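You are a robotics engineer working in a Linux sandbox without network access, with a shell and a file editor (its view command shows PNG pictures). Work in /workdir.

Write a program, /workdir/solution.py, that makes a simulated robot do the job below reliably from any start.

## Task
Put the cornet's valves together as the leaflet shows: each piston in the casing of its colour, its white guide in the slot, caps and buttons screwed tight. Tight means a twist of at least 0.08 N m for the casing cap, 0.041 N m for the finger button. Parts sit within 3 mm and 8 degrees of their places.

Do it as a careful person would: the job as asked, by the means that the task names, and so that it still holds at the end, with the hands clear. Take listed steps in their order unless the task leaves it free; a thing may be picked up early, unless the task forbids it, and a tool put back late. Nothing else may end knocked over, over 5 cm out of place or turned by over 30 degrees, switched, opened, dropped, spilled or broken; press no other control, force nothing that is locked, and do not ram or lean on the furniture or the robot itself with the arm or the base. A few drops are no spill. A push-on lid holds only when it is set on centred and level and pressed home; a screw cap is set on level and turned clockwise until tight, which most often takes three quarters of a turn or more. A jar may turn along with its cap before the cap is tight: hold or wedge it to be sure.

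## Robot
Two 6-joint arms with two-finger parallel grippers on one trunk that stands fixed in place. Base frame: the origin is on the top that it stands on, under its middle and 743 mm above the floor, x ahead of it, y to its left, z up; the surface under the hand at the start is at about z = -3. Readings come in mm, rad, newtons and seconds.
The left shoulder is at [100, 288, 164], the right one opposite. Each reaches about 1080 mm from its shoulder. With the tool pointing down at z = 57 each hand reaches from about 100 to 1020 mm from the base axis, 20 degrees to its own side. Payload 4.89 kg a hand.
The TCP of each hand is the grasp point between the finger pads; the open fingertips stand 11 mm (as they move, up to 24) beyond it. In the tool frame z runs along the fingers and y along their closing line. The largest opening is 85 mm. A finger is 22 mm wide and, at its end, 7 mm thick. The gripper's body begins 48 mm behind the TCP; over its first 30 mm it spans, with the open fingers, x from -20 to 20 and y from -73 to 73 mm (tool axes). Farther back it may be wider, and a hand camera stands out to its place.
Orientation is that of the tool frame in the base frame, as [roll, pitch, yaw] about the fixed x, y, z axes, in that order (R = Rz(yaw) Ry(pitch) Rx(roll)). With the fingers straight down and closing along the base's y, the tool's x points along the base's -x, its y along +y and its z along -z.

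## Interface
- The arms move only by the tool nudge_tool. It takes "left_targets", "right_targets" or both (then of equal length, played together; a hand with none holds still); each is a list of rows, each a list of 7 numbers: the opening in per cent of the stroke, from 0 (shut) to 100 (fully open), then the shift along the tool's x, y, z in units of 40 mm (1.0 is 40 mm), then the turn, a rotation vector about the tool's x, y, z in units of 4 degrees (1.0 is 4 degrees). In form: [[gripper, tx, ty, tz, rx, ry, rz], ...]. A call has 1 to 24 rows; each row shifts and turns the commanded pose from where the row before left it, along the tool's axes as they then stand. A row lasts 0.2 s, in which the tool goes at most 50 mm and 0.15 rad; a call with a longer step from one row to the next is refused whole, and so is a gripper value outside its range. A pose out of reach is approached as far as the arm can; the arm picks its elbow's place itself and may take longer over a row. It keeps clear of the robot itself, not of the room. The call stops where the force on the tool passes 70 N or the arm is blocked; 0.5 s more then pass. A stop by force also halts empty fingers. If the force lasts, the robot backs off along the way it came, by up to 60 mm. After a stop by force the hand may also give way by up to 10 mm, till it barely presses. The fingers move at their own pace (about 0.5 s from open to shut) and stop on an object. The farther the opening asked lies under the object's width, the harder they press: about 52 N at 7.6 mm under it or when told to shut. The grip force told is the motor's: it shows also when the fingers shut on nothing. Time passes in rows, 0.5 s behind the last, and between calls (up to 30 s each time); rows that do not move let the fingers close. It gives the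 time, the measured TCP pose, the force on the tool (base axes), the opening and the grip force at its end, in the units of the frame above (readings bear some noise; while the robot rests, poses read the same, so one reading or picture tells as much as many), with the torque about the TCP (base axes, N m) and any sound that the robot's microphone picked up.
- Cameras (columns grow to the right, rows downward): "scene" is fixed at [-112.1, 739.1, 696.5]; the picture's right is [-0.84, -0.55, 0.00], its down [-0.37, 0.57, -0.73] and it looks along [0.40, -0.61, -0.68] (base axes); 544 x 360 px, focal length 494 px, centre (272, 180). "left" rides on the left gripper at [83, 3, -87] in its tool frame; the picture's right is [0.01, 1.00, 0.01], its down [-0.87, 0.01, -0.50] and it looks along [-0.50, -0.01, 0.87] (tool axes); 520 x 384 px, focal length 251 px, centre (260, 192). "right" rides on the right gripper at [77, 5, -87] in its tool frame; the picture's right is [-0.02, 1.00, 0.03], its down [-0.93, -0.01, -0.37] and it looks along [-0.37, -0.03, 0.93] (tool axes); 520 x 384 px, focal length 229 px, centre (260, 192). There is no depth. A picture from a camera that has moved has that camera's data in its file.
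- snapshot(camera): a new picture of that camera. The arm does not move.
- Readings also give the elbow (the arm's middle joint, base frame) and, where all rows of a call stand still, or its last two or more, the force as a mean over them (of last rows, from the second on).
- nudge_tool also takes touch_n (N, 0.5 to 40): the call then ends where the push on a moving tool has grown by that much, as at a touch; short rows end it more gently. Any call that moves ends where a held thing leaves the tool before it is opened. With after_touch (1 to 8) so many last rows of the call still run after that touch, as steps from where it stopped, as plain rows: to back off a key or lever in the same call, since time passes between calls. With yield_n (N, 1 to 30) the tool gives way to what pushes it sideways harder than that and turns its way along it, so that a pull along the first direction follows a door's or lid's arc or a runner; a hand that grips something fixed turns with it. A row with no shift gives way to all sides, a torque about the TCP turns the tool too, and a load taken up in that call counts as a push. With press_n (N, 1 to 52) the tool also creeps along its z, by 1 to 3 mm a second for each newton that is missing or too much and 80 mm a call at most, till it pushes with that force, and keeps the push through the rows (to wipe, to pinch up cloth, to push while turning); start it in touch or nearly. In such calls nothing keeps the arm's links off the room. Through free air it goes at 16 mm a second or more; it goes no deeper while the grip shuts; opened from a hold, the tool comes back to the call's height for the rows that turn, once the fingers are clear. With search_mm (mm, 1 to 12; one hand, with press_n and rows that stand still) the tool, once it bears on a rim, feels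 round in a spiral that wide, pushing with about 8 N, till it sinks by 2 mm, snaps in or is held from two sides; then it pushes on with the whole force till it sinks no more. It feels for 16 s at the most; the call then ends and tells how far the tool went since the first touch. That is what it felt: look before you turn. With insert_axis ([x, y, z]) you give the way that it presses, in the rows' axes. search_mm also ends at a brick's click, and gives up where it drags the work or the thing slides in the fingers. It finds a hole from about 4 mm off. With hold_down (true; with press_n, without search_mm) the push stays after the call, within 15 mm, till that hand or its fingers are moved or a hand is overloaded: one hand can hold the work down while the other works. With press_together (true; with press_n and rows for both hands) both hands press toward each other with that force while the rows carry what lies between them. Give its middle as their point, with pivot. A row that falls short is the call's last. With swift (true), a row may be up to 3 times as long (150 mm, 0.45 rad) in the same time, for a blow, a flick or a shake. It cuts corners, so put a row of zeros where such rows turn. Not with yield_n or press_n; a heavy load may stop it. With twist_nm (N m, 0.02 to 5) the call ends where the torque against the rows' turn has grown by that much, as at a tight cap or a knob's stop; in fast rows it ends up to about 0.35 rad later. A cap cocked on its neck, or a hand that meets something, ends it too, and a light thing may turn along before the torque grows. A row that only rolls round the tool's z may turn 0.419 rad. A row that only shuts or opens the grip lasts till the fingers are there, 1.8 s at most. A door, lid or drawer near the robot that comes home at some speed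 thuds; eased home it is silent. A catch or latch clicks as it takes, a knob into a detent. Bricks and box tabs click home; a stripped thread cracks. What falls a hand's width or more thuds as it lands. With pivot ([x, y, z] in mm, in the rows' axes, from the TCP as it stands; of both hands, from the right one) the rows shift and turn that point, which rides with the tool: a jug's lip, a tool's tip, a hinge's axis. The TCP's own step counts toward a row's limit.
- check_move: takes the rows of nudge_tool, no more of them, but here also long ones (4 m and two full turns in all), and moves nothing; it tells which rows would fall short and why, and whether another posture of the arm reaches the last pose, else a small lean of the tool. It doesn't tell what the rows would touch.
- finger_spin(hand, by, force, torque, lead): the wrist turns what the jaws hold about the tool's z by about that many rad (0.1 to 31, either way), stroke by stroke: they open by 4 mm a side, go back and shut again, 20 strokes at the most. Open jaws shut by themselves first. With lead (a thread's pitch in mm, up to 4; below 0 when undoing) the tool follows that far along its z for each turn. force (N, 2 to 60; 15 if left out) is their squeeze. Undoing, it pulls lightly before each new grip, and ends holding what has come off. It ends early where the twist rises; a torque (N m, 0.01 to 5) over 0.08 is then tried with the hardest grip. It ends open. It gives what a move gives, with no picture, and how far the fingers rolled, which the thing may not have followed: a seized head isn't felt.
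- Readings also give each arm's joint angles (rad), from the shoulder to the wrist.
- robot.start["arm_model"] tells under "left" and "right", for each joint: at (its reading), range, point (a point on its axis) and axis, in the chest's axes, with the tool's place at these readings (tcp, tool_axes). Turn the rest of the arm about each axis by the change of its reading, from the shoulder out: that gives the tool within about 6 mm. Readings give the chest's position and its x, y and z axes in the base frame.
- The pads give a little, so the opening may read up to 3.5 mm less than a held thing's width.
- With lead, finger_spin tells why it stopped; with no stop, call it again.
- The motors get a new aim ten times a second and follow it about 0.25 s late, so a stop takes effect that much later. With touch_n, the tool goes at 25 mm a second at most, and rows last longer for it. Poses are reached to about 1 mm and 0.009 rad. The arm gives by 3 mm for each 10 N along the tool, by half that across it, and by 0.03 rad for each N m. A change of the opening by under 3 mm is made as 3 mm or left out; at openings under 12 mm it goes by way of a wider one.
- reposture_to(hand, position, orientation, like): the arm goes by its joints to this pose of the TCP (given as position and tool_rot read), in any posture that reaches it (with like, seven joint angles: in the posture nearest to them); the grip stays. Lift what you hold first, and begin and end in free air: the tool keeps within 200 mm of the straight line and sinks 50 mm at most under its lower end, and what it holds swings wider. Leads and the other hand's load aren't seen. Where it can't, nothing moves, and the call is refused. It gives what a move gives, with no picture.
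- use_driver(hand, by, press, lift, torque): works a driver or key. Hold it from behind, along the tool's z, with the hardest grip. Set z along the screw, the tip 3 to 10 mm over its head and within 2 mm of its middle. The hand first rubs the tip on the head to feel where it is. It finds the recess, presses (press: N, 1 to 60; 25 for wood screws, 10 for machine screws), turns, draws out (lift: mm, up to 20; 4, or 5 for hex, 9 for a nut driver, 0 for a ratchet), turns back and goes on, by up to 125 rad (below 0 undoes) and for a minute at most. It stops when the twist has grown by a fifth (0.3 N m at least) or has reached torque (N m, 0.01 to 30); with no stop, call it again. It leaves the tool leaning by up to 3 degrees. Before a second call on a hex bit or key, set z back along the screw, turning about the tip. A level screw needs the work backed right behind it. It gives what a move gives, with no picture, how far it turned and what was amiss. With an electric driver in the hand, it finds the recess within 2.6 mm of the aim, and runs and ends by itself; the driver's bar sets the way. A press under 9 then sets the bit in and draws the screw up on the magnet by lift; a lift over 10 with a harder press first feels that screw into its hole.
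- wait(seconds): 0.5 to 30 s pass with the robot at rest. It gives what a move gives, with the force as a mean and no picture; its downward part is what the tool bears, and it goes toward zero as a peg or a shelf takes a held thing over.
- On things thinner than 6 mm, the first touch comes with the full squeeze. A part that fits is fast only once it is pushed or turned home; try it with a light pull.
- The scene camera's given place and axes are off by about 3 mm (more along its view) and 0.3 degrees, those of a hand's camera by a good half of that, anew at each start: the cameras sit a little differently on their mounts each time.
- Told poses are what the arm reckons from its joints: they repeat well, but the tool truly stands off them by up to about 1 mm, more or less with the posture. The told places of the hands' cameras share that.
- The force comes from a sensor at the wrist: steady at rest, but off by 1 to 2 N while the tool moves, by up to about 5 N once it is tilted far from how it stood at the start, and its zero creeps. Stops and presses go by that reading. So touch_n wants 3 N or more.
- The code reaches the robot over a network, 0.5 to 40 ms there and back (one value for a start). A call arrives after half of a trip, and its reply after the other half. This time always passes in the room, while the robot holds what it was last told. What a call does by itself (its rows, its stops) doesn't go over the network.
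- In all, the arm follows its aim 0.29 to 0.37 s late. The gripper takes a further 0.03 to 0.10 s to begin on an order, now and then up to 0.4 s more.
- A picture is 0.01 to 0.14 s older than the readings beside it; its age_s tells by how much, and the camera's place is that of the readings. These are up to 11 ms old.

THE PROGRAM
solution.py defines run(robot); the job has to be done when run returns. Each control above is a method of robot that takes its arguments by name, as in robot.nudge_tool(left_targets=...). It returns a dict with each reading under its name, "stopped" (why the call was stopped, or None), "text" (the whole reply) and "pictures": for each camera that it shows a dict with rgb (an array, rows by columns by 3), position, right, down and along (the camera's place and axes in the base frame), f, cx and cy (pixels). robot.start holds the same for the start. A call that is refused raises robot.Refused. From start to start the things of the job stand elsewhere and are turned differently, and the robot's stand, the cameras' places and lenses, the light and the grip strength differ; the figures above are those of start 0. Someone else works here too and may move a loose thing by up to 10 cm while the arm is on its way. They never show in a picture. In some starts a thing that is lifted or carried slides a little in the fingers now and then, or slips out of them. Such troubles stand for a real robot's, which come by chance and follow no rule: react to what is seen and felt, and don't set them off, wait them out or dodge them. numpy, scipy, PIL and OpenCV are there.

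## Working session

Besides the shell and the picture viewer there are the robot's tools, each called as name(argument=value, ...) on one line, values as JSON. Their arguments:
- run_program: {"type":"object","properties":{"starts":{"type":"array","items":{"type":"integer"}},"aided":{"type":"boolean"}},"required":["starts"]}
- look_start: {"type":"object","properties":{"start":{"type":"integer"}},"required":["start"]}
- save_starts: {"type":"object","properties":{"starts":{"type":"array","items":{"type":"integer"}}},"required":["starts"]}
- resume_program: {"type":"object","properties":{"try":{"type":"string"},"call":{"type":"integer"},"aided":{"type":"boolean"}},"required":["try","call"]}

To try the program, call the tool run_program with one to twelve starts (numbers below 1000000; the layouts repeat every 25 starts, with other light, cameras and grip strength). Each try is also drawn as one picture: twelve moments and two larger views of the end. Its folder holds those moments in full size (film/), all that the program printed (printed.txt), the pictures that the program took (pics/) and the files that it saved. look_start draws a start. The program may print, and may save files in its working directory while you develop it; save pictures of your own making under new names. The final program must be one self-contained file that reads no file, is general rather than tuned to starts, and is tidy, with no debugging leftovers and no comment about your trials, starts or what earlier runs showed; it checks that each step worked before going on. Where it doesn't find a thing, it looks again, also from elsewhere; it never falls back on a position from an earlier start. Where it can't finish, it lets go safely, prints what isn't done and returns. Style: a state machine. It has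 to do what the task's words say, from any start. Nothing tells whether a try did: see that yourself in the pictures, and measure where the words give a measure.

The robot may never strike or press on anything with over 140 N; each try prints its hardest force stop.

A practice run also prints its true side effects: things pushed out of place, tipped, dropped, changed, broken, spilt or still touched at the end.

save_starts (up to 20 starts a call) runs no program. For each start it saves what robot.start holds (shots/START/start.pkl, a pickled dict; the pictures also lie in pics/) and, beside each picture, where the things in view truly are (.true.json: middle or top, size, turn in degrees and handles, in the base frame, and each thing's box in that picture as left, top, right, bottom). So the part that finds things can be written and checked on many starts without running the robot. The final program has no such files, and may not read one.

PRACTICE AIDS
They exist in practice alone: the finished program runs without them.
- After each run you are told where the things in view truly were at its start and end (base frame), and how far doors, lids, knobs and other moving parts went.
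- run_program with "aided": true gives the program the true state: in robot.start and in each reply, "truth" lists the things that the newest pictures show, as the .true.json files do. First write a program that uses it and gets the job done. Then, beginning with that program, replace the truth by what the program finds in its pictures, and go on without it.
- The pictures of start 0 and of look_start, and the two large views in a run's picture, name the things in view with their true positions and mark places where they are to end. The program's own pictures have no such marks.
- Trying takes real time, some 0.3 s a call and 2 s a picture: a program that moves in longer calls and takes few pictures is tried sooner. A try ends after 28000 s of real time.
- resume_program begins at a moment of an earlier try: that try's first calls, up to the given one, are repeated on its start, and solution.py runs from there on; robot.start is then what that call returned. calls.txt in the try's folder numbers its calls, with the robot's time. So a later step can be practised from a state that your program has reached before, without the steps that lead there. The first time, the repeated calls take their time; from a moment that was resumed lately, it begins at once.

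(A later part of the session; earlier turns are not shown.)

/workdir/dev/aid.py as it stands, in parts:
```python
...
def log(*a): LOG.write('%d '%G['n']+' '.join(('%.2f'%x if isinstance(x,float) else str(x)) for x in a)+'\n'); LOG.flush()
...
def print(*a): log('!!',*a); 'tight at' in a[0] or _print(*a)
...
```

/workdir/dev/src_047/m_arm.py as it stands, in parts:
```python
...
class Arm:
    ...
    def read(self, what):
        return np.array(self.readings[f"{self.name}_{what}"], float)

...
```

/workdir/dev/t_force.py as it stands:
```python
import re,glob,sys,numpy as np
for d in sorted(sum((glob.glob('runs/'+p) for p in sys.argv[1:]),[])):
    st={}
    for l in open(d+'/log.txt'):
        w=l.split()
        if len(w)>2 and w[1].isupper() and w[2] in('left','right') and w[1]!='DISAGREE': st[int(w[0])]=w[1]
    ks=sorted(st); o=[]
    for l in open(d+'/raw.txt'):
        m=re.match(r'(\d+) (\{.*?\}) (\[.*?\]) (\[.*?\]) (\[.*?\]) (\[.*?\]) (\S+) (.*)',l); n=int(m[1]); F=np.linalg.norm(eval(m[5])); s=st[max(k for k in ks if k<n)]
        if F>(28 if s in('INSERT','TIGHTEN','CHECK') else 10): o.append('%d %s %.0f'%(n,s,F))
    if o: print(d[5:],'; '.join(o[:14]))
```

View /workdir/runs/047_start82/film.png

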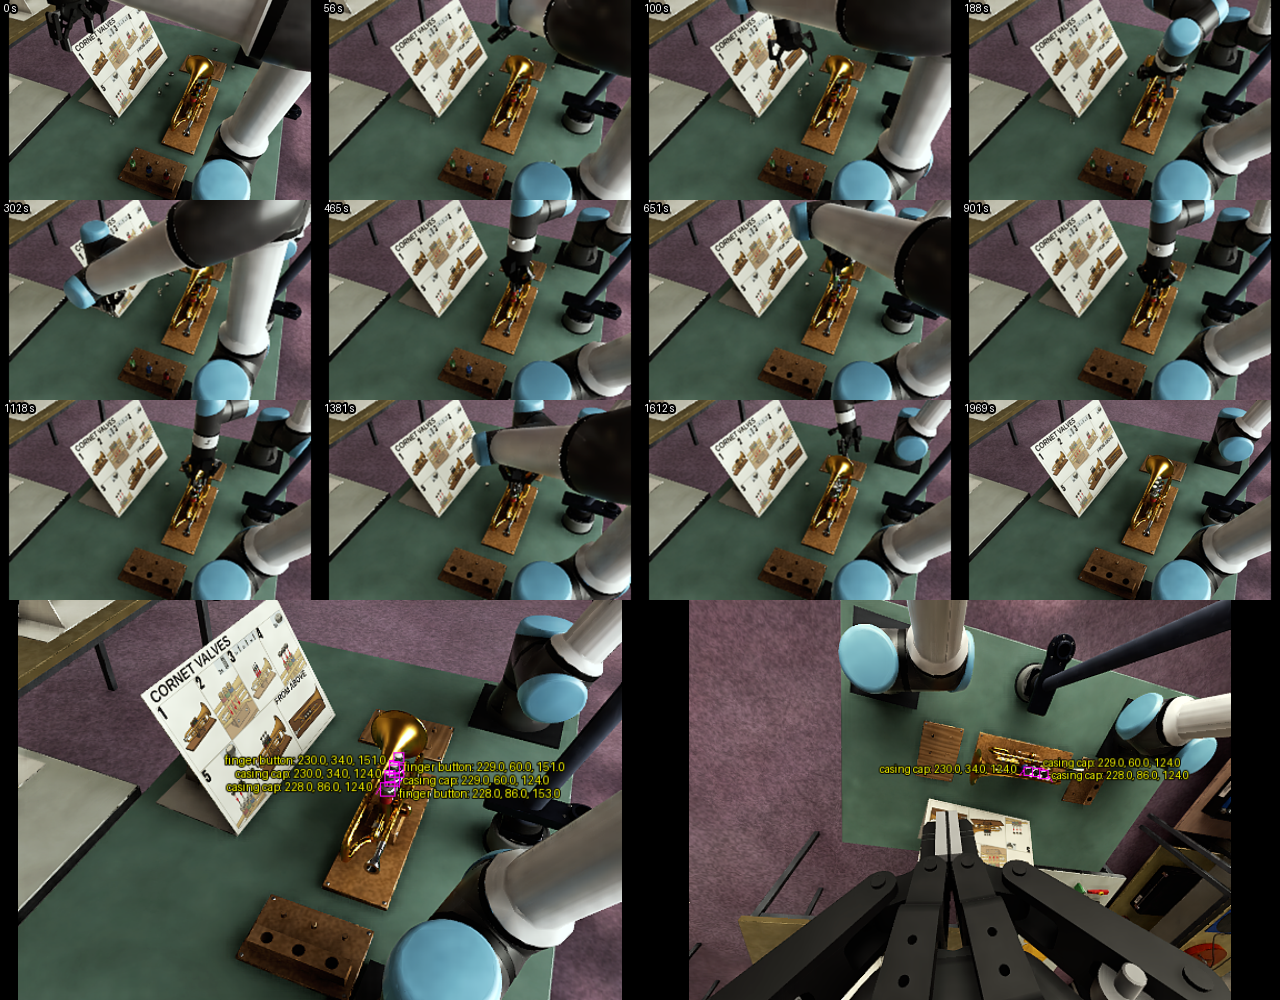

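```bash
cd /workdir && awk '$1+0>=774 && $1+0<=970' runs/047_start82/log.txt | cut -c1-220; awk '$1+0>=818 && $1+0<=888' runs/047_start82/raw.txt | cut -c1-200
```

```text
774 CHOOSE button red button[ 152.9 -277.4    2.2] T0 s49
774 EXAMINE left t1393 cpu98 mem487
796   views left 4 [ 152.9 -277.4    2.2] | true finger button [ 1.1  0.4 -0.2] T0 Y-163.0
796   rec button[ 153.  -277.2    1.2] T3 s39 | true finger button [1.  0.2 0.8] T0 Y-163.0
796 PICK left t1424 cpu103 mem487
803   close True 16.00 16.40 16.3 [0.  0.2 0.4]
804 CARRY left t1446 cpu104 mem487
806 INSERT left t1450 cpu104 mem487
809   sinks False to 22.30 at 25.8* [0. 0.] 0.00 [0.1 0.2 0.1]
812   sinks False to 22.30 at 25.4* [-0.   1.2] 0.00 [ 0.3  0.7 -0.5]
815   sinks False to 22.30 at 25.6* [-1.1  0.6] 0.00 [ 1.1 -0.4  0.7]
818   sinks False to 22.30 at 25.7* [-1.  -0.6] 0.00 [0.2 0.8 1. ]
821   sinks False to 22.30 at 29.3* [ 0.  -1.2] 0.00 [ 0.   0.1 -0.5]
824   sinks False to 22.30 at 24.7* [ 1.1 -0.6] 0.00 [ 0.1  1.  -0.6]
826   sinks True to 22.30 at 23.0* [1.  0.6] 0.00 [-0.2  0.9  0.1]
830   on stem True
830 TIGHTEN left t1477 cpu104 mem487
830   range 45
880 !! The red valve's button is tight at 0.14 N m.
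880   tw -30/0 -20/-0 -10/-0 -10/0 -10/-0 -20/-0 -30/-0 -20/0 -10/-0 -70*/0
880 RELEASE left t1590 cpu104 mem487
882 CHECK left t1593 cpu104 mem487
886    proud 0.56 True [0.  0.3 1.3] 0.00
887 CHOOSE button blue button[ 244.2 -220.8   10. ] T0 s47
887 EXAMINE right t1601 cpu104 mem487
908   views right 4 [ 244.2 -220.8   10. ] | true finger button [ 0.8  0.8 -0. ] T0 Y18.0
908   rec button[ 244.6 -220.7    9.6] T0 s34 | true finger button [0.4 0.7 0.4] T0 Y18.0
908 PICK right t1634 cpu110 mem487
913   close True 16.00 16.40 17.3 [ 0.2 -0.2  0.5]
914 CARRY right t1653 cpu110 mem487
916 INSERT right t1657 cpu110 mem487
918   sinks True to 22.30 at 22.1* [0. 0.] 0.00 [0.  0.3 1.1]
922   on stem True
922 TIGHTEN right t1665 cpu110 mem487
922   range 45
961 !! The blue valve's button is tight at 0.16 N m.
961   tw 0/0 -10/0 0/-0 0/0 0/0 10/-0 10/-0 10/0 0/-0 0*/0
961 RELEASE right t1764 cpu110 mem487
963 CHECK right t1766 cpu110 mem487
967    proud -2.32 True [ 0.9 -0.4  1.7] 0.00
968 CHOOSE button green button[379.4 -47.2   2.5] T0 s46
968 EXAMINE right t1774 cpu111 mem487
818 {'left_targets': 1} [224.9, 85.6, 181.4] [-3.135, -0.003, 1.601] [0.2, 0.5, 0.7] [-0.05, -0.03, -0.02] 16.0 None
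819 {'left_targets': 1, 'touch_n': 9.94} [227.7, 84.5, 181.7] [3.137, 0.002, 1.592] [0.0, 0.2, -0.9] [-0.04, -0.06, -0.01] 16.0 None
820 {'left_targets': 9, 'touch_n': 4.62} [227.6, 84.5, 181.7] [3.137, 0.002, 1.592] [-0.3, 0.2, -0.5] [-0.05, -0.1, -0.01] 16.0 stopped in row 4 (left hand): the force on the tool changed 
821 {'left_targets': 1} [227.1, 85.5, 183.4] [-3.135, -0.004, 1.601] [0.0, -0.2, -0.8] [0.02, -0.05, -0.01] 16.0 None
822 {'left_targets': 1, 'touch_n': 9.9} [227.9, 86.0, 184.5] [-3.135, -0.004, 1.601] [0.0, -0.3, -0.6] [0.03, -0.03, -0.03] 16.0 None
823 {'left_targets': 9, 'touch_n': 4.3} [227.8, 86.1, 180.1] [3.138, 0.001, 1.601] [-0.3, 0.5, -0.7] [0.02, 0.01, -0.02] 16.0 stopped in row 8 (left hand): the force on the tool changed 
824 {'left_targets': 1} [229.0, 85.7, 184.1] [3.14, -0.007, 1.6] [0.1, 0.7, -0.9] [-0.13, -0.03, -0.03] 16.0 None
825 {'left_targets': 1, 'touch_n': 10.95} [228.8, 86.5, 184.1] [-3.135, -0.003, 1.6] [0.0, 0.0, -0.7] [-0.04, -0.02, -0.02] 16.0 None
826 {'left_targets': 8, 'touch_n': 4.41} [228.6, 86.3, 178.4] [-3.135, -0.003, 1.6] [-0.2, 0.6, -0.2] [-0.07, -0.01, -0.01] 16.0 stopped in row 7 (left hand): the force on the tool changed 
827 {'left_targets': 6, 'touch_n': 3.0} [228.6, 86.3, 178.4] [-3.135, -0.003, 1.6] [-0.7, 0.3, 0.0] [-0.08, -0.05, -0.01] 16.0 stopped in row 3 (left hand): the force on the tool changed 
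828 {'left_targets': 1} [228.6, 86.3, 178.4] [-3.135, -0.003, 1.6] [-0.5, 0.3, -0.4] [-0.08, -0.04, -0.01] 16.0 None
829 {'left_targets': 6, 'touch_n': 3.48} [227.9, 86.5, 178.5] [-3.14, -0.002, 1.6] [-2.6, -0.9, -0.1] [-0.12, 0.0, -0.01] 16.0 stopped in row 4 (left hand): the force on the tool changed 
830 {'left_targets': 1} [228.4, 86.4, 178.5] [-3.135, -0.003, 1.601] [-2.7, -0.2, 0.7] [-0.12, 0.08, -0.01] 16.0 None
831 {'left_targets': 8, 'twist_nm': 0.05} [229.0, 86.2, 178.6] [-3.14, 0.0, 0.817] [-0.2, 0.2, 0.1] [-0.04, -0.06, -0.03] 16.0 None
832 {'left_targets': 3} [229.0, 86.2, 178.6] [-3.14, 0.0, 0.819] [-0.2, 0.3, 0.0] [-0.07, -0.07, -0.03] 21.3 None
833 {'left_targets': 15} [227.2, 85.7, 175.7] [-3.14, 0.0, 2.383] [0.5, 0.1, -0.1] [-0.03, 0.05, -0.02] 21.3 None
834 {'left_targets': 3} [227.5, 86.0, 175.7] [-3.14, 0.0, 2.383] [0.7, 0.2, 0.0] [-0.04, 0.06, -0.02] 16.0 None
835 {'left_targets': 15, 'twist_nm': 0.05} [227.7, 86.1, 175.5] [3.14, -0.002, 0.815] [3.2, 1.2, -0.2] [0.03, -0.09, -0.02] 16.0 None
836 {'left_targets': 3} [227.7, 86.1, 175.4] [3.142, -0.002, 0.813] [-0.4, 0.0, -0.2] [-0.02, -0.09, -0.03] 21.3 None
837 {'left_targets': 16} [227.2, 85.8, 175.3] [3.14, 0.0, 2.384] [0.0, 0.6, -0.5] [-0.13, -0.04, -0.01] 21.3 None
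838 {'left_targets': 3} [227.2, 85.8, 175.3] [3.14, 0.0, 2.386] [0.2, 0.0, -0.5] [-0.03, -0.02, 0.0] 16.0 None
839 {'left_targets': 16, 'twist_nm': 0.05} [227.7, 85.9, 175.1] [3.14, 0.0, 0.814] [0.1, -0.2, -0.1] [0.06, -0.01, -0.01] 16.0 None
840 {'left_targets': 3} [227.7, 85.9, 175.1] [3.14, 0.0, 0.81] [-0.5, 0.2, 0.2] [-0.06, -0.11, -0.02] 21.3 None
841 {'left_targets': 16} [227.7, 86.0, 175.6] [3.138, 0.002, 2.382] [-0.2, 0.0, -0.3] [0.0, -0.07, 0.0] 21.3 None
842 {'left_targets': 3} [227.6, 85.8, 175.7] [3.14, 0.002, 2.388] [0.4, 0.0, -0.1] [-0.02, 0.02, -0.03] 16.0 None
843 {'left_targets': 16, 'twist_nm': 0.05} [227.9, 85.7, 175.6] [-3.141, 0.0, 0.817] [-0.3, 0.1, 0.0] [-0.04, -0.08, -0.01] 16.0 None
844 {'left_targets': 3} [227.9, 85.7, 175.6] [-3.141, 0.0, 0.817] [0.0, 0.2, -0.3] [-0.06, -0.05, -0.01] 21.3 None
845 {'left_targets': 15} [227.8, 85.7, 175.3] [3.14, 0.002, 2.382] [-0.5, 0.2, -0.1] [-0.06, -0.1, -0.04] 21.3 None
846 {'left_targets': 3} [227.8, 85.7, 175.3] [3.142, 0.002, 2.382] [-0.3, 0.2, 0.1] [-0.07, -0.09, -0.03] 16.0 None
847 {'left_targets': 15, 'twist_nm': 0.05} [227.9, 85.7, 175.2] [-3.14, -0.002, 0.815] [0.2, -0.1, -0.2] [-0.05, -0.03, -0.01] 16.0 None
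848 {'left_targets': 3} [227.9, 85.7, 176.0] [-3.14, -0.002, 0.815] [0.1, 0.2, -0.2] [-0.04, -0.01, -0.02] 21.3 None
849 {'left_targets': 15} [227.8, 85.8, 175.8] [3.142, 0.0, 2.388] [-0.3, 0.6, -0.2] [-0.11, -0.07, -0.02] 21.3 None
850 {'left_targets': 3} [227.8, 85.7, 175.8] [3.142, 0.0, 2.388] [0.1, 0.7, 0.3] [-0.13, -0.03, -0.02] 16.0 None
851 {'left_targets': 16, 'twist_nm': 0.05} [228.0, 85.9, 175.6] [3.14, 0.004, 0.815] [-0.1, 0.3, -0.2] [0.03, -0.04, -0.02] 16.0 None
852 {'left_targets': 3} [227.9, 85.9, 175.6] [3.14, 0.004, 0.815] [-0.1, 0.8, -0.2] [-0.12, -0.05, -0.02] 21.3 None
853 {'left_targets': 15} [227.8, 86.0, 175.8] [-3.136, 0.004, 2.384] [-0.2, 0.1, -0.2] [-0.04, -0.09, 0.0] 21.3 None
854 {'left_targets': 3} [227.7, 85.9, 175.5] [-3.136, 0.004, 2.384] [0.0, 0.6, -0.3] [-0.12, -0.05, -0.01] 16.0 None
855 {'left_targets': 15, 'twist_nm': 0.05} [228.0, 85.7, 175.3] [-3.136, -0.003, 0.813] [0.0, 0.5, -0.2] [-0.11, -0.02, -0.03] 16.0 None
856 {'left_targets': 3} [228.0, 85.7, 175.3] [-3.136, -0.003, 0.813] [-0.1, 0.4, -0.3] [-0.09, -0.04, -0.03] 21.3 None
857 {'left_targets': 16} [227.8, 85.8, 175.3] [-3.14, 0.0, 2.386] [0.1, 0.2, -0.3] [-0.06, -0.03, -0.02] 21.3 None
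858 {'left_targets': 3} [227.8, 85.8, 175.4] [-3.14, 0.0, 2.386] [0.0, 0.6, -0.1] [-0.11, -0.06, -0.02] 16.0 None
859 {'left_targets': 16, 'twist_nm': 0.05} [228.0, 85.8, 175.2] [-3.14, 0.002, 0.813] [-0.3, 0.5, 0.0] [-0.09, -0.1, -0.02] 16.0 None
860 {'left_targets': 3} [227.9, 85.8, 176.1] [-3.14, 0.002, 0.815] [-0.1, 0.3, -0.1] [-0.06, -0.03, -0.04] 21.3 None
861 {'left_targets': 15} [227.7, 85.9, 175.7] [3.141, 0.001, 2.388] [-0.2, 0.2, 0.1] [-0.05, -0.06, -0.01] 21.3 None
862 {'left_targets': 3} [227.7, 85.9, 175.7] [-3.14, 0.003, 2.388] [-0.4, 0.2, 0.1] [-0.04, -0.09, -0.02] 16.0 None
863 {'left_targets': 16, 'twist_nm': 0.05} [227.9, 85.8, 175.6] [-3.141, 0.0, 0.812] [-0.6, 0.2, -0.3] [-0.07, -0.13, -0.01] 16.0 None
864 {'left_targets': 3} [228.0, 86.1, 175.5] [-3.141, 0.0, 0.814] [-0.5, 0.4, -0.3] [-0.09, -0.09, -0.01] 21.3 None
865 {'left_targets': 16} [227.9, 86.2, 175.2] [3.142, 0.002, 2.382] [-0.3, 0.5, 0.1] [-0.11, -0.06, -0.03] 21.3 None
866 {'left_targets': 3} [227.9, 86.2, 175.2] [3.142, 0.002, 2.382] [-0.1, 0.3, -0.1] [-0.09, -0.06, -0.04] 16.0 None
867 {'left_targets': 15, 'twist_nm': 0.05} [228.0, 86.2, 175.2] [3.14, 0.0, 1.735] [-0.6, 0.4, 0.0] [-0.04, -0.15, -0.07] 16.0 stopped in row 7 (left hand): the torque grew by the amount 
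868 {'left_targets': 3} [227.6, 86.0, 175.2] [3.138, 0.0, 1.707] [2.1, 1.4, -0.2] [-0.04, -0.15, 0.0] 16.0 None
869 {'left_targets': 3} [227.7, 86.1, 175.2] [3.141, 0.0, 1.681] [-0.4, 0.2, -0.3] [-0.05, -0.14, 0.0] 16.0 None
870 {'left_targets': 3} [227.7, 86.1, 175.2] [3.14, 0.0, 1.656] [-0.2, 0.1, -3.0] [-0.09, -0.13, 0.01] 16.0 None
871 {'left_targets': 3} [227.7, 86.1, 175.2] [3.14, 0.0, 1.628] [-0.2, 0.0, -3.6] [-0.07, -0.11, 0.02] 16.0 None
872 {'left_targets': 3} [227.7, 86.1, 175.2] [3.14, 0.0, 1.602] [-0.5, 0.1, -3.7] [-0.08, -0.12, 0.02] 16.0 None
873 {'left_targets': 3} [227.7, 86.1, 175.2] [3.14, 0.0, 1.574] [0.3, -0.2, -4.0] [-0.05, -0.03, 0.02] 16.0 None
874 {'left_targets': 3} [227.7, 86.1, 175.2] [3.14, 0.0, 1.555] [0.2, 0.0, -3.9] [-0.05, -0.06, 0.01] 16.0 None
875 {'left_targets': 3} [227.7, 86.1, 175.2] [3.14, 0.0, 1.527] [0.2, 0.4, -3.3] [-0.07, -0.06, 0.03] 16.0 None
876 {'left_targets': 3} [227.7, 86.1, 175.2] [3.14, 0.0, 1.499] [-0.4, 0.0, -3.5] [-0.08, -0.13, 0.02] 16.0 None
877 {'left_targets': 3} [227.7, 86.2, 175.2] [3.14, 0.0, 1.473] [-0.1, 0.2, -3.7] [-0.05, -0.04, 0.04] 16.0 None
878 {'left_targets': 3} [227.7, 86.2, 175.3] [3.14, 0.0, 1.445] [-0.3, 0.7, -3.2] [-0.14, -0.1, 0.03] 16.0 None
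879 {'left_targets': 3} [227.7, 86.0, 175.4] [3.14, 0.0, 1.422] [0.0, -0.1, -0.7] [-0.07, -0.03, 0.06] 16.0 None
880 {'left_targets': 3} [227.7, 86.0, 175.4] [3.14, 0.0, 1.4] [0.2, 0.0, -3.4] [-0.05, -0.07, 0.1] 16.0 None
881 {'left_targets': 3} [227.0, 85.7, 176.0] [3.141, 0.0, 1.391] [-0.1, 0.5, -0.4] [-0.08, -0.06, -0.03] 22.1 None
882 {'left_targets': 4} [226.9, 85.9, 204.3] [3.14, 0.0, 1.391] [0.2, 0.3, -0.6] [-0.05, -0.02, -0.04] 22.4 None
883 {'left_targets': 3} [226.9, 85.9, 204.2] [3.14, 0.0, 1.391] [-0.2, 0.2, -0.2] [-0.03, -0.08, -0.03] 0.0 None
885 {'left_targets': 2} [224.1, 85.7, 205.1] [3.14, 0.0, 1.602] [-0.2, 0.0, -0.2] [-0.02, -0.07, -0.04] 0.0 None
886 {'left_targets': 20, 'touch_n': 10.0} [224.3, 85.5, 184.3] [3.14, 0.0, 1.602] [-0.2, 0.3, 1.1] [-0.06, -0.07, -0.01] 0.0 stopped in row 18 (left hand): the force on the tool changed
887 {'left_targets': 2} [224.1, 85.5, 209.4] [3.14, 0.002, 1.602] [0.0, 0.1, -0.6] [-0.05, -0.01, -0.02] 0.0 None
```

```bash
cd /workdir; cat dev/t_tw.py; ls runs/047_start82 | grep -v pkl
```

```text
import glob,re,sys
R=[]
for d in sorted(sum((glob.glob('runs/'+p) for p in sys.argv[1:]),[])):
    try: L=open(d+'/log.txt').read().split('\n')
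    except: continue
    F=None; o=[]; Fs=[]; t='-'
    for l in L:
        w=l.split()
        if len(w)>5 and w[1]=='close' and w[2]=='True': F=float(w[5]); W=float(w[4])
        if 'tight at' in l: t=w[-3][1:]
        if len(w)>2 and w[1]=='tw': o.append('%s%d/%d%s'%('c' if W>20 else 'b',l.count('*'),len(w)-2,t)); Fs.append(F); t='-'
    if Fs: R.append((sorted(Fs)[len(Fs)//2],d[5:].replace('start',''),' '.join(o)))
for r in sorted(R): print(*r)
calls.txt
film
film.png
log.txt
pics
printed.txt
raw.txt
solution.py
```

```bash
cd /workdir && cat > dev/t_proud.py <<'E'
import glob,re,sys
for d in sorted(sum((glob.glob('runs/'+p) for p in sys.argv[1:]),[])):
    try: L=open(d+'/log.txt').read().split('\n')
    except: continue
    o=[];kind=None;last=None
    for l in L:
        w=l.split()
        if len(w)>2 and w[1]=='CHOOSE': kind=w[2]
        if len(w)>2 and w[1]=='CHECK': arm=w[2][0]; new=True
        if len(w)>2 and w[1]=='proud':
            o.append((' | '+kind[0] if kind!=last else '')+(' '+arm if new else '>')+'%.1f'%float(w[2])); last=kind; new=False
    print(d[5:].replace('start',''),''.join(o))
E
python3 dev/t_proud.py '04[12367]*'; python3 dev/t_tw.py '047*'; python3 dev/t_force.py '047*'; grep -n "Kind(" -A2 dev/src/c_bench.py | head -40; sed -n 1,80p dev/src/c_bench.py
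```

```text
041_25  | p l-1.1 r-0.9
041_26  | p l-1.2 l-1.1 l-0.9 | c r-0.6 l-0.9 l-0.7 | b r-2.1 l-2.0 r-2.2
041_38  | p l1.0 l0.1 l0.4 | c r-0.4 r-0.6 l-0.5 | b l-0.3 l-1.7 r-2.1
041_47  | p l-0.9 l-1.1 l-0.8 | c r-0.9 l-0.8 r-1.0 | b l-2.3 r-2.3 l-2.0
041_53  | p r-1.4 r-1.5
041_56  | p r-0.9 l0.4 l1.5>-0.8 | c r-0.9 r-0.7 r-0.7 | b r-2.0 r-2.1 l-1.8
041_59  | p r-0.8 l-1.5 l-1.2 | c r-0.7 r-0.5 r-0.8 | b r-2.0 l-2.4 r-1.9
041_60  | p r-1.1 l-1.2 l-1.4 | c r-0.6 l-0.8 r-0.6 | b l-2.3 r-2.1 r-2.2
041_87  | p r-1.2 l-1.1 l-1.1 | c r-0.8 r-0.7 l-0.8 | b l-2.2 r-1.9 l-2.2
042_25  | p r-0.5 r-0.9 r-0.6 | c l-0.7 l-0.7 l-0.7 | b r-1.9 r-2.0 r-1.9
042_51  | p l-0.6 l-0.8 l0.3 | c r-0.3 l-0.8 l-0.7 | b r-1.6 l-2.1 r-1.5
042_53  | p r-0.9 r-1.0 r-1.2 | c r-0.8 l-1.1 l-0.8 | b r-2.1 r-2.3 r-2.3
042_54  | p r-1.1 l-1.1 l-1.3 | c l-0.8 r-0.8 r-1.0 | b l-2.4 r-2.4 r-2.1
042_55  | p l-0.8 l-0.9 r-0.8 | c r-0.8 r-0.6 l-0.7 | b r-2.1 r-1.8 r-1.9
042_57  | p r-0.6 l-1.0 l-1.0 | c r-0.5 l-0.7 r-0.5 | b l-2.1 r-1.8 r-1.8
042_58  | p l-1.4 l-1.3 l-1.1 | c r-0.9 l-1.2 r-1.0 | b r-2.1 l-2.4 r-8.8 r-2.2
042_61  | p r-0.7 l0.0 l-0.2 | c r-0.8 l-0.0 l-0.0 | b l-1.4 l-1.4 l-1.3
042_64  | p l-0.8 l-0.9 l-0.8 | c r-0.7 r-0.8 r-0.8 | b r-2.0 r-2.0 l-1.9
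043_65  | p l-0.8 l0.8
043_66  | p l-1.6 l-1.5 l-1.6 | c r-1.1 r-0.8 r-1.0 | b l-2.7 l-2.8 l-2.5
043_67  | p l-0.7 l-0.4
043_68  | p l-1.2 l-1.2 l-1.3 | c l-1.0 r-0.9 r-0.7 | b r-2.3 l-2.5 r-2.2
043_69  | p l-1.4 l-1.4 l-1.5 | c r-0.8 l-1.0 l-1.1 | b r-2.2 r-2.1 r-2.3
043_70  | p l-0.9 l-1.3 l-1.4 | c r-0.6 l-1.0 r-0.7 | b r-1.6 l-2.2 l-2.2
043_73  | p l-0.5 l-0.5 l-0.5 | c r-0.3 r-0.2 l-0.4 | b l-1.5 l-1.7 r-1.5
043_74  | p l-1.0 l-0.7 r-0.8 | c r-0.8 r-0.7 r-0.7 | b l-1.7 l-2.0 r-1.8
043_96  | p l1.7>-1.1 l-0.9 l-1.0 | c r-0.4 l0.3 l-0.9 | b r-2.0 l-2.3 l-2.2
046_63  | p l-0.7 l-0.6 l-0.7 | c r-0.7 r-0.6 l-0.4 | b l-1.7 r-2.0 l-1.8
046_65  | p l-1.2 l-1.0 l-0.6 | c r-0.6 r-0.7 r-0.7 | b l-2.3 r-1.1 r-1.8
046_67  | p l-1.2 l-1.4 r-1.2 | c r-1.0 r-0.8 l-1.4 | b r-2.1 r-2.5 l-2.7
046_72  | p l-0.5 l1.7>-0.3 l2.6>-0.5 | c l-0.4 r-0.9
046_75  | p r-1.3 r-1.2 r-1.2 | c l-1.1 l-1.4 l-1.1 | b r-2.6 r-2.8 r-2.7
046_76  | p l-1.1 l-1.0 l-0.8 | c r-0.7 l-0.6 l-0.6 | b r-1.9 l-2.3 l-2.1
046_77  | p l-1.2 l0.0 l0.4 | c l-0.9 r-1.4 r-1.2 | b l-1.5 r-2.1 l-2.5
046_78  | p r24.7>10.3 r0.6 r-1.2 r-1.1 | c r-1.0 l-0.5 l-0.7 | b r-2.5 l-2.2 r-2.6
046_81  | p r-0.8 l-0.7 l-0.8 | c r-0.9 r-0.7 r-0.9 | b r-2.0 r-1.9 l-2.0
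047_65  | p l-0.9 l-0.9 l0.7 | c r-0.6 r-0.6 r-0.5 | b l-2.1 r-0.4 r-2.0
047_72  | p l-0.8 l0.8 l2.0>-1.0 | c l-0.9 r-0.7 l0.4 l-0.7 | b r-2.1 l-2.1 l-0.9
047_79  | p r1.2 l0.9 l-1.0 | c r-0.5 r-0.6 r-0.7 | b l-0.8 r-1.9 r-1.8
047_80  | p l-1.0 l-1.0 l-0.9 | c r-0.6 l-1.0 r-0.5 | b r-1.6 r-2.0 r-1.8
047_82  | p r0.8 l0.3 l1.2 | c r-0.9 r-0.7 l-0.6 | b l0.6 r-2.3 r-2.2
047_83  | p l-1.1 l-1.1 l-1.1 | c r-0.8 l-0.9 r-0.7 | b l-2.0 l-2.1 r-2.0
047_84  | p r-1.0 l-1.1 l-0.9 | c r-0.8 r-1.1 l-0.8 | b r-2.1 l-2.0 r-2.0
047_85  | p r-0.7 l-0.7 l-0.8 | c r-0.6 l-0.7 l-0.8 | b r-1.9 r-2.0 l-1.9
047_86  | p r-1.1 l-1.3 l-1.3 | c r-0.6 l-1.2 l-1.1 | b l-2.3 l-2.4 l-2.3
17.3 047_82 c1/15.19 c1/14.20 c2/22.20 b1/10.14 b1/10.16 b2/13.13
17.8 047_84 c1/14.21 c2/15.20 c2/23.21 b1/10.12 b2/11.11 b2/12.18
18.1 047_83 c2/36.19 c1/15.19 c2/36.41 b1/10.13 b1/10.12 b1/14.16
19.4 047_85 c1/13.26 c1/13.21 c1/18.21 b1/10.16 b1/10.13 b1/12.15
19.7 047_72 c1/11.20 c2/11.22 c2/16.24 b1/8.13 b1/8.13 b1/1.25
22.9 047_86 c1/10.26 c1/10.23 c1/14.22 b1/8.15 b1/8.14 b2/9.10
23.3 047_80 c1/10.20 c1/10.20 c1/15.25 b1/8.16 b1/9.19 b1/10.16
29.6 047_79 c1/14.21 c1/14.20 c1/21.24 b1/10.14 b1/10.17 b1/12.22
41.3 047_65 c1/12.27 c1/12.41 c1/19.21 b1/8.15 b1/8.16 b1/10.12
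23:SPRING = Kind("spring", ((0, 36, 7.4),), bite=11, seat=STEM_TOP - 130,
24-              rings=((0, 7.3, 1), (36, 7.3, 1)), chance=2)
25:PISTON = Kind("piston", ((0, 64, 8.3), (64, 94, 2.3)), bite=28, seat=STEM_TOP - 94,
26-              rings=((0, 8.3, 1), (45.5, 8.3, 1), (64, 7.8, 1), (94, 2, 2)), plain=((52, 8.3), (57, 8.3)))
27:CAP = Kind("cap", ((0, 10, 12.6),), bite=7.5, seat=-5,
28-           rings=((0, 12.6, 1), (0, 10.7, 0.5), (8, 12.6, 0.6), (10, 10.7, 1), (10, 2.6, 3)), plain=((10, 6.7),),
29-           chance=10, twist=0.08)
30:BUTTON = Kind("button", ((0, 6, 4.2), (6, 14, 8.5)), bite=8.5, seat=STEM_TOP - 3.6,
31-              rings=((0, 4.1, 1), (0, 2, 1), (6, 8.4, 1), (14, 7.6, 1.3)), plain=((14, 3.5),),
32-              twist=0.041, rests=(0, 52, 90, 180))


# ------------------------------------------------------------------------------ things on the bench

@dataclass(frozen=True)
class Kind:
    name: str
    sections: tuple         # (from, to, radius) along the axis, from the foot; the fingers take the last
    bite: float             # how far the fingertips then reach below the part's top
    seat: float             # height of the foot over the casing's rim when it is fitted
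    rings: tuple            # (height, radius, weight) of the circles that show as edges
    plain: tuple = ()       # (height, radius) of circles on faces without any edge
    chance: float = 0.0     # the evidence for it that clutter gives
    twist: float = 0.0      # N m that count as tight
    rests: tuple = (0, 90, 180)     # the tilts with which it stays on a flat top

    @property
    def height(self):
        return self.sections[-1][1]


STEM_TOP = 25.9
SPRING = Kind("spring", ((0, 36, 7.4),), bite=11, seat=STEM_TOP - 130,
              rings=((0, 7.3, 1), (36, 7.3, 1)), chance=2)
PISTON = Kind("piston", ((0, 64, 8.3), (64, 94, 2.3)), bite=28, seat=STEM_TOP - 94,
              rings=((0, 8.3, 1), (45.5, 8.3, 1), (64, 7.8, 1), (94, 2, 2)), plain=((52, 8.3), (57, 8.3)))
CAP = Kind("cap", ((0, 10, 12.6),), bite=7.5, seat=-5,
           rings=((0, 12.6, 1), (0, 10.7, 0.5), (8, 12.6, 0.6), (10, 10.7, 1), (10, 2.6, 3)), plain=((10, 6.7),),
           chance=10, twist=0.08)
BUTTON = Kind("button", ((0, 6, 4.2), (6, 14, 8.5)), bite=8.5, seat=STEM_TOP - 3.6,
              rings=((0, 4.1, 1), (0, 2, 1), (6, 8.4, 1), (14, 7.6, 1.3)), plain=((14, 3.5),),
              twist=0.041, rests=(0, 52, 90, 180))
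ORDER = (SPRING, PISTON, CAP, BUTTON)
SMALL_KINDS = (SPRING, CAP, BUTTON)
CONVINCING = 9.0
HUES = {"red": 35, "green": 135, "blue": -108}

CASING_PLACES, RIM_HEIGHT, BORE, NECK = (27.0, 0.0, -27.0), 133.5, 9.1, 10.7
SLOT = 180.0                # the way that the casings' slots face, from the cornet's x
GUIDE_RADIUS, GUIDE_HEIGHTS = 9.6, (58.5, 60.0, 61.5, 63.0)
RACK_PLACES, RACK_FLOOR = (-55.0, 0.0, 55.0), 12.0
CORNET_BOARD = ((-60, -180, 0), (60, 180, 12))
RACK_BOARD = ((-95, -93, 0), (95, 37, 8))
TRAY_BOARD = ((-95, -65, 0), (95, 65, 8))
CORNET_BLOCKS = (((-29, -45, 11), (29, 45, 37)), ((21, -125, 11), (50, -105, 76)))
RACK_PEGS, TRAY_PEGS = ((-60, 4.5, 13),), ((30, 9.3, 3), (-30, 4.5, 10))    # rows of three: y, radius, height
RACK_BLOCK = ((-80, -16, 7), (80, 16, 35))
RACK_LEDGES = tuple(((start, -16, 7), (end, 16, 35)) for start, end in ((-80, -64), (-46, -9), (9, 46), (64, 80)))
CORNET_TUBES = (
    ((-24, 178, 96, 13), (-24, 165, 96, 12), (-24, 150, 96, 7), (-23, -122, 96, 6), (-23, -139, 88, 6),
     (-23, -145, 73, 6), (-23, -145, 56, 6), (-23, -138, 41, 6), (-23, -122, 35, 6), (-22, -88, 35, 6),
     (-10, -66, 38, 6), (0, -50, 43, 6), (0, -38, 44, 6)),
    ((0, -38, 57, 6), (0, -111, 57, 6), (0, -119, 67, 6), (0, -111, 77, 6), (0, -38, 77, 6)),
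    ((0, 38, 57, 6), (0, 81, 57, 6), (0, 89, 67, 6), (0, 81, 77, 6), (0, 38, 77, 6)),
    ((-10, 0, 57, 6), (-33, 0, 57, 6), (-41, 0, 67, 6), (-33, 0, 77, 6), (-10, 0, 77, 6)),
    ((0, 38, 44, 6), (4, 52, 41, 6), (20, 70, 35, 6), (31, 92, 33, 6), (35, 114, 33, 6.5), (35, 130, 39, 6.5),
     (36, 135, 52, 6.5), (36, 135, 70, 6.5), (36, 129, 84, 6.5), (36, 114, 89, 6.5), (36, 0, 89, 8.5),
     (36, -70, 89, 11.5), (36, -110, 89, 15.5), (36, -140, 89, 22), (36, -161, 89, 31), (36, -174, 89, 43),
     (36, -184, 89, 61)))
LEAFLET_HALF = (210.0, 148.5)
BASE_FRAME = Pose(np.zeros(3), np.eye(3))
UNEXPLORED = (((130, -150, 0), (390, 150, 190)), ((390, -400, 0), (760, 400, 270)))     # avoided until it is seen


@dataclass(frozen=True, eq=False)
class Part:
    kind: Kind
    size: float
    centre: np.ndarray
    axis: np.ndarray = field(default_factory=UP.copy)   # from the foot to the top
    colour: str = None
    guide: np.ndarray = None                            # the way that a piston's guide points
    strength: float = math.inf                          # how strongly the pictures speak for it
    examined: bool = False

    def at(self, height):
        """The point of the axis at a nominal height over the foot."""
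        return self.centre + (height - self.kind.height / 2) * self.size * self.axis

    @property
```

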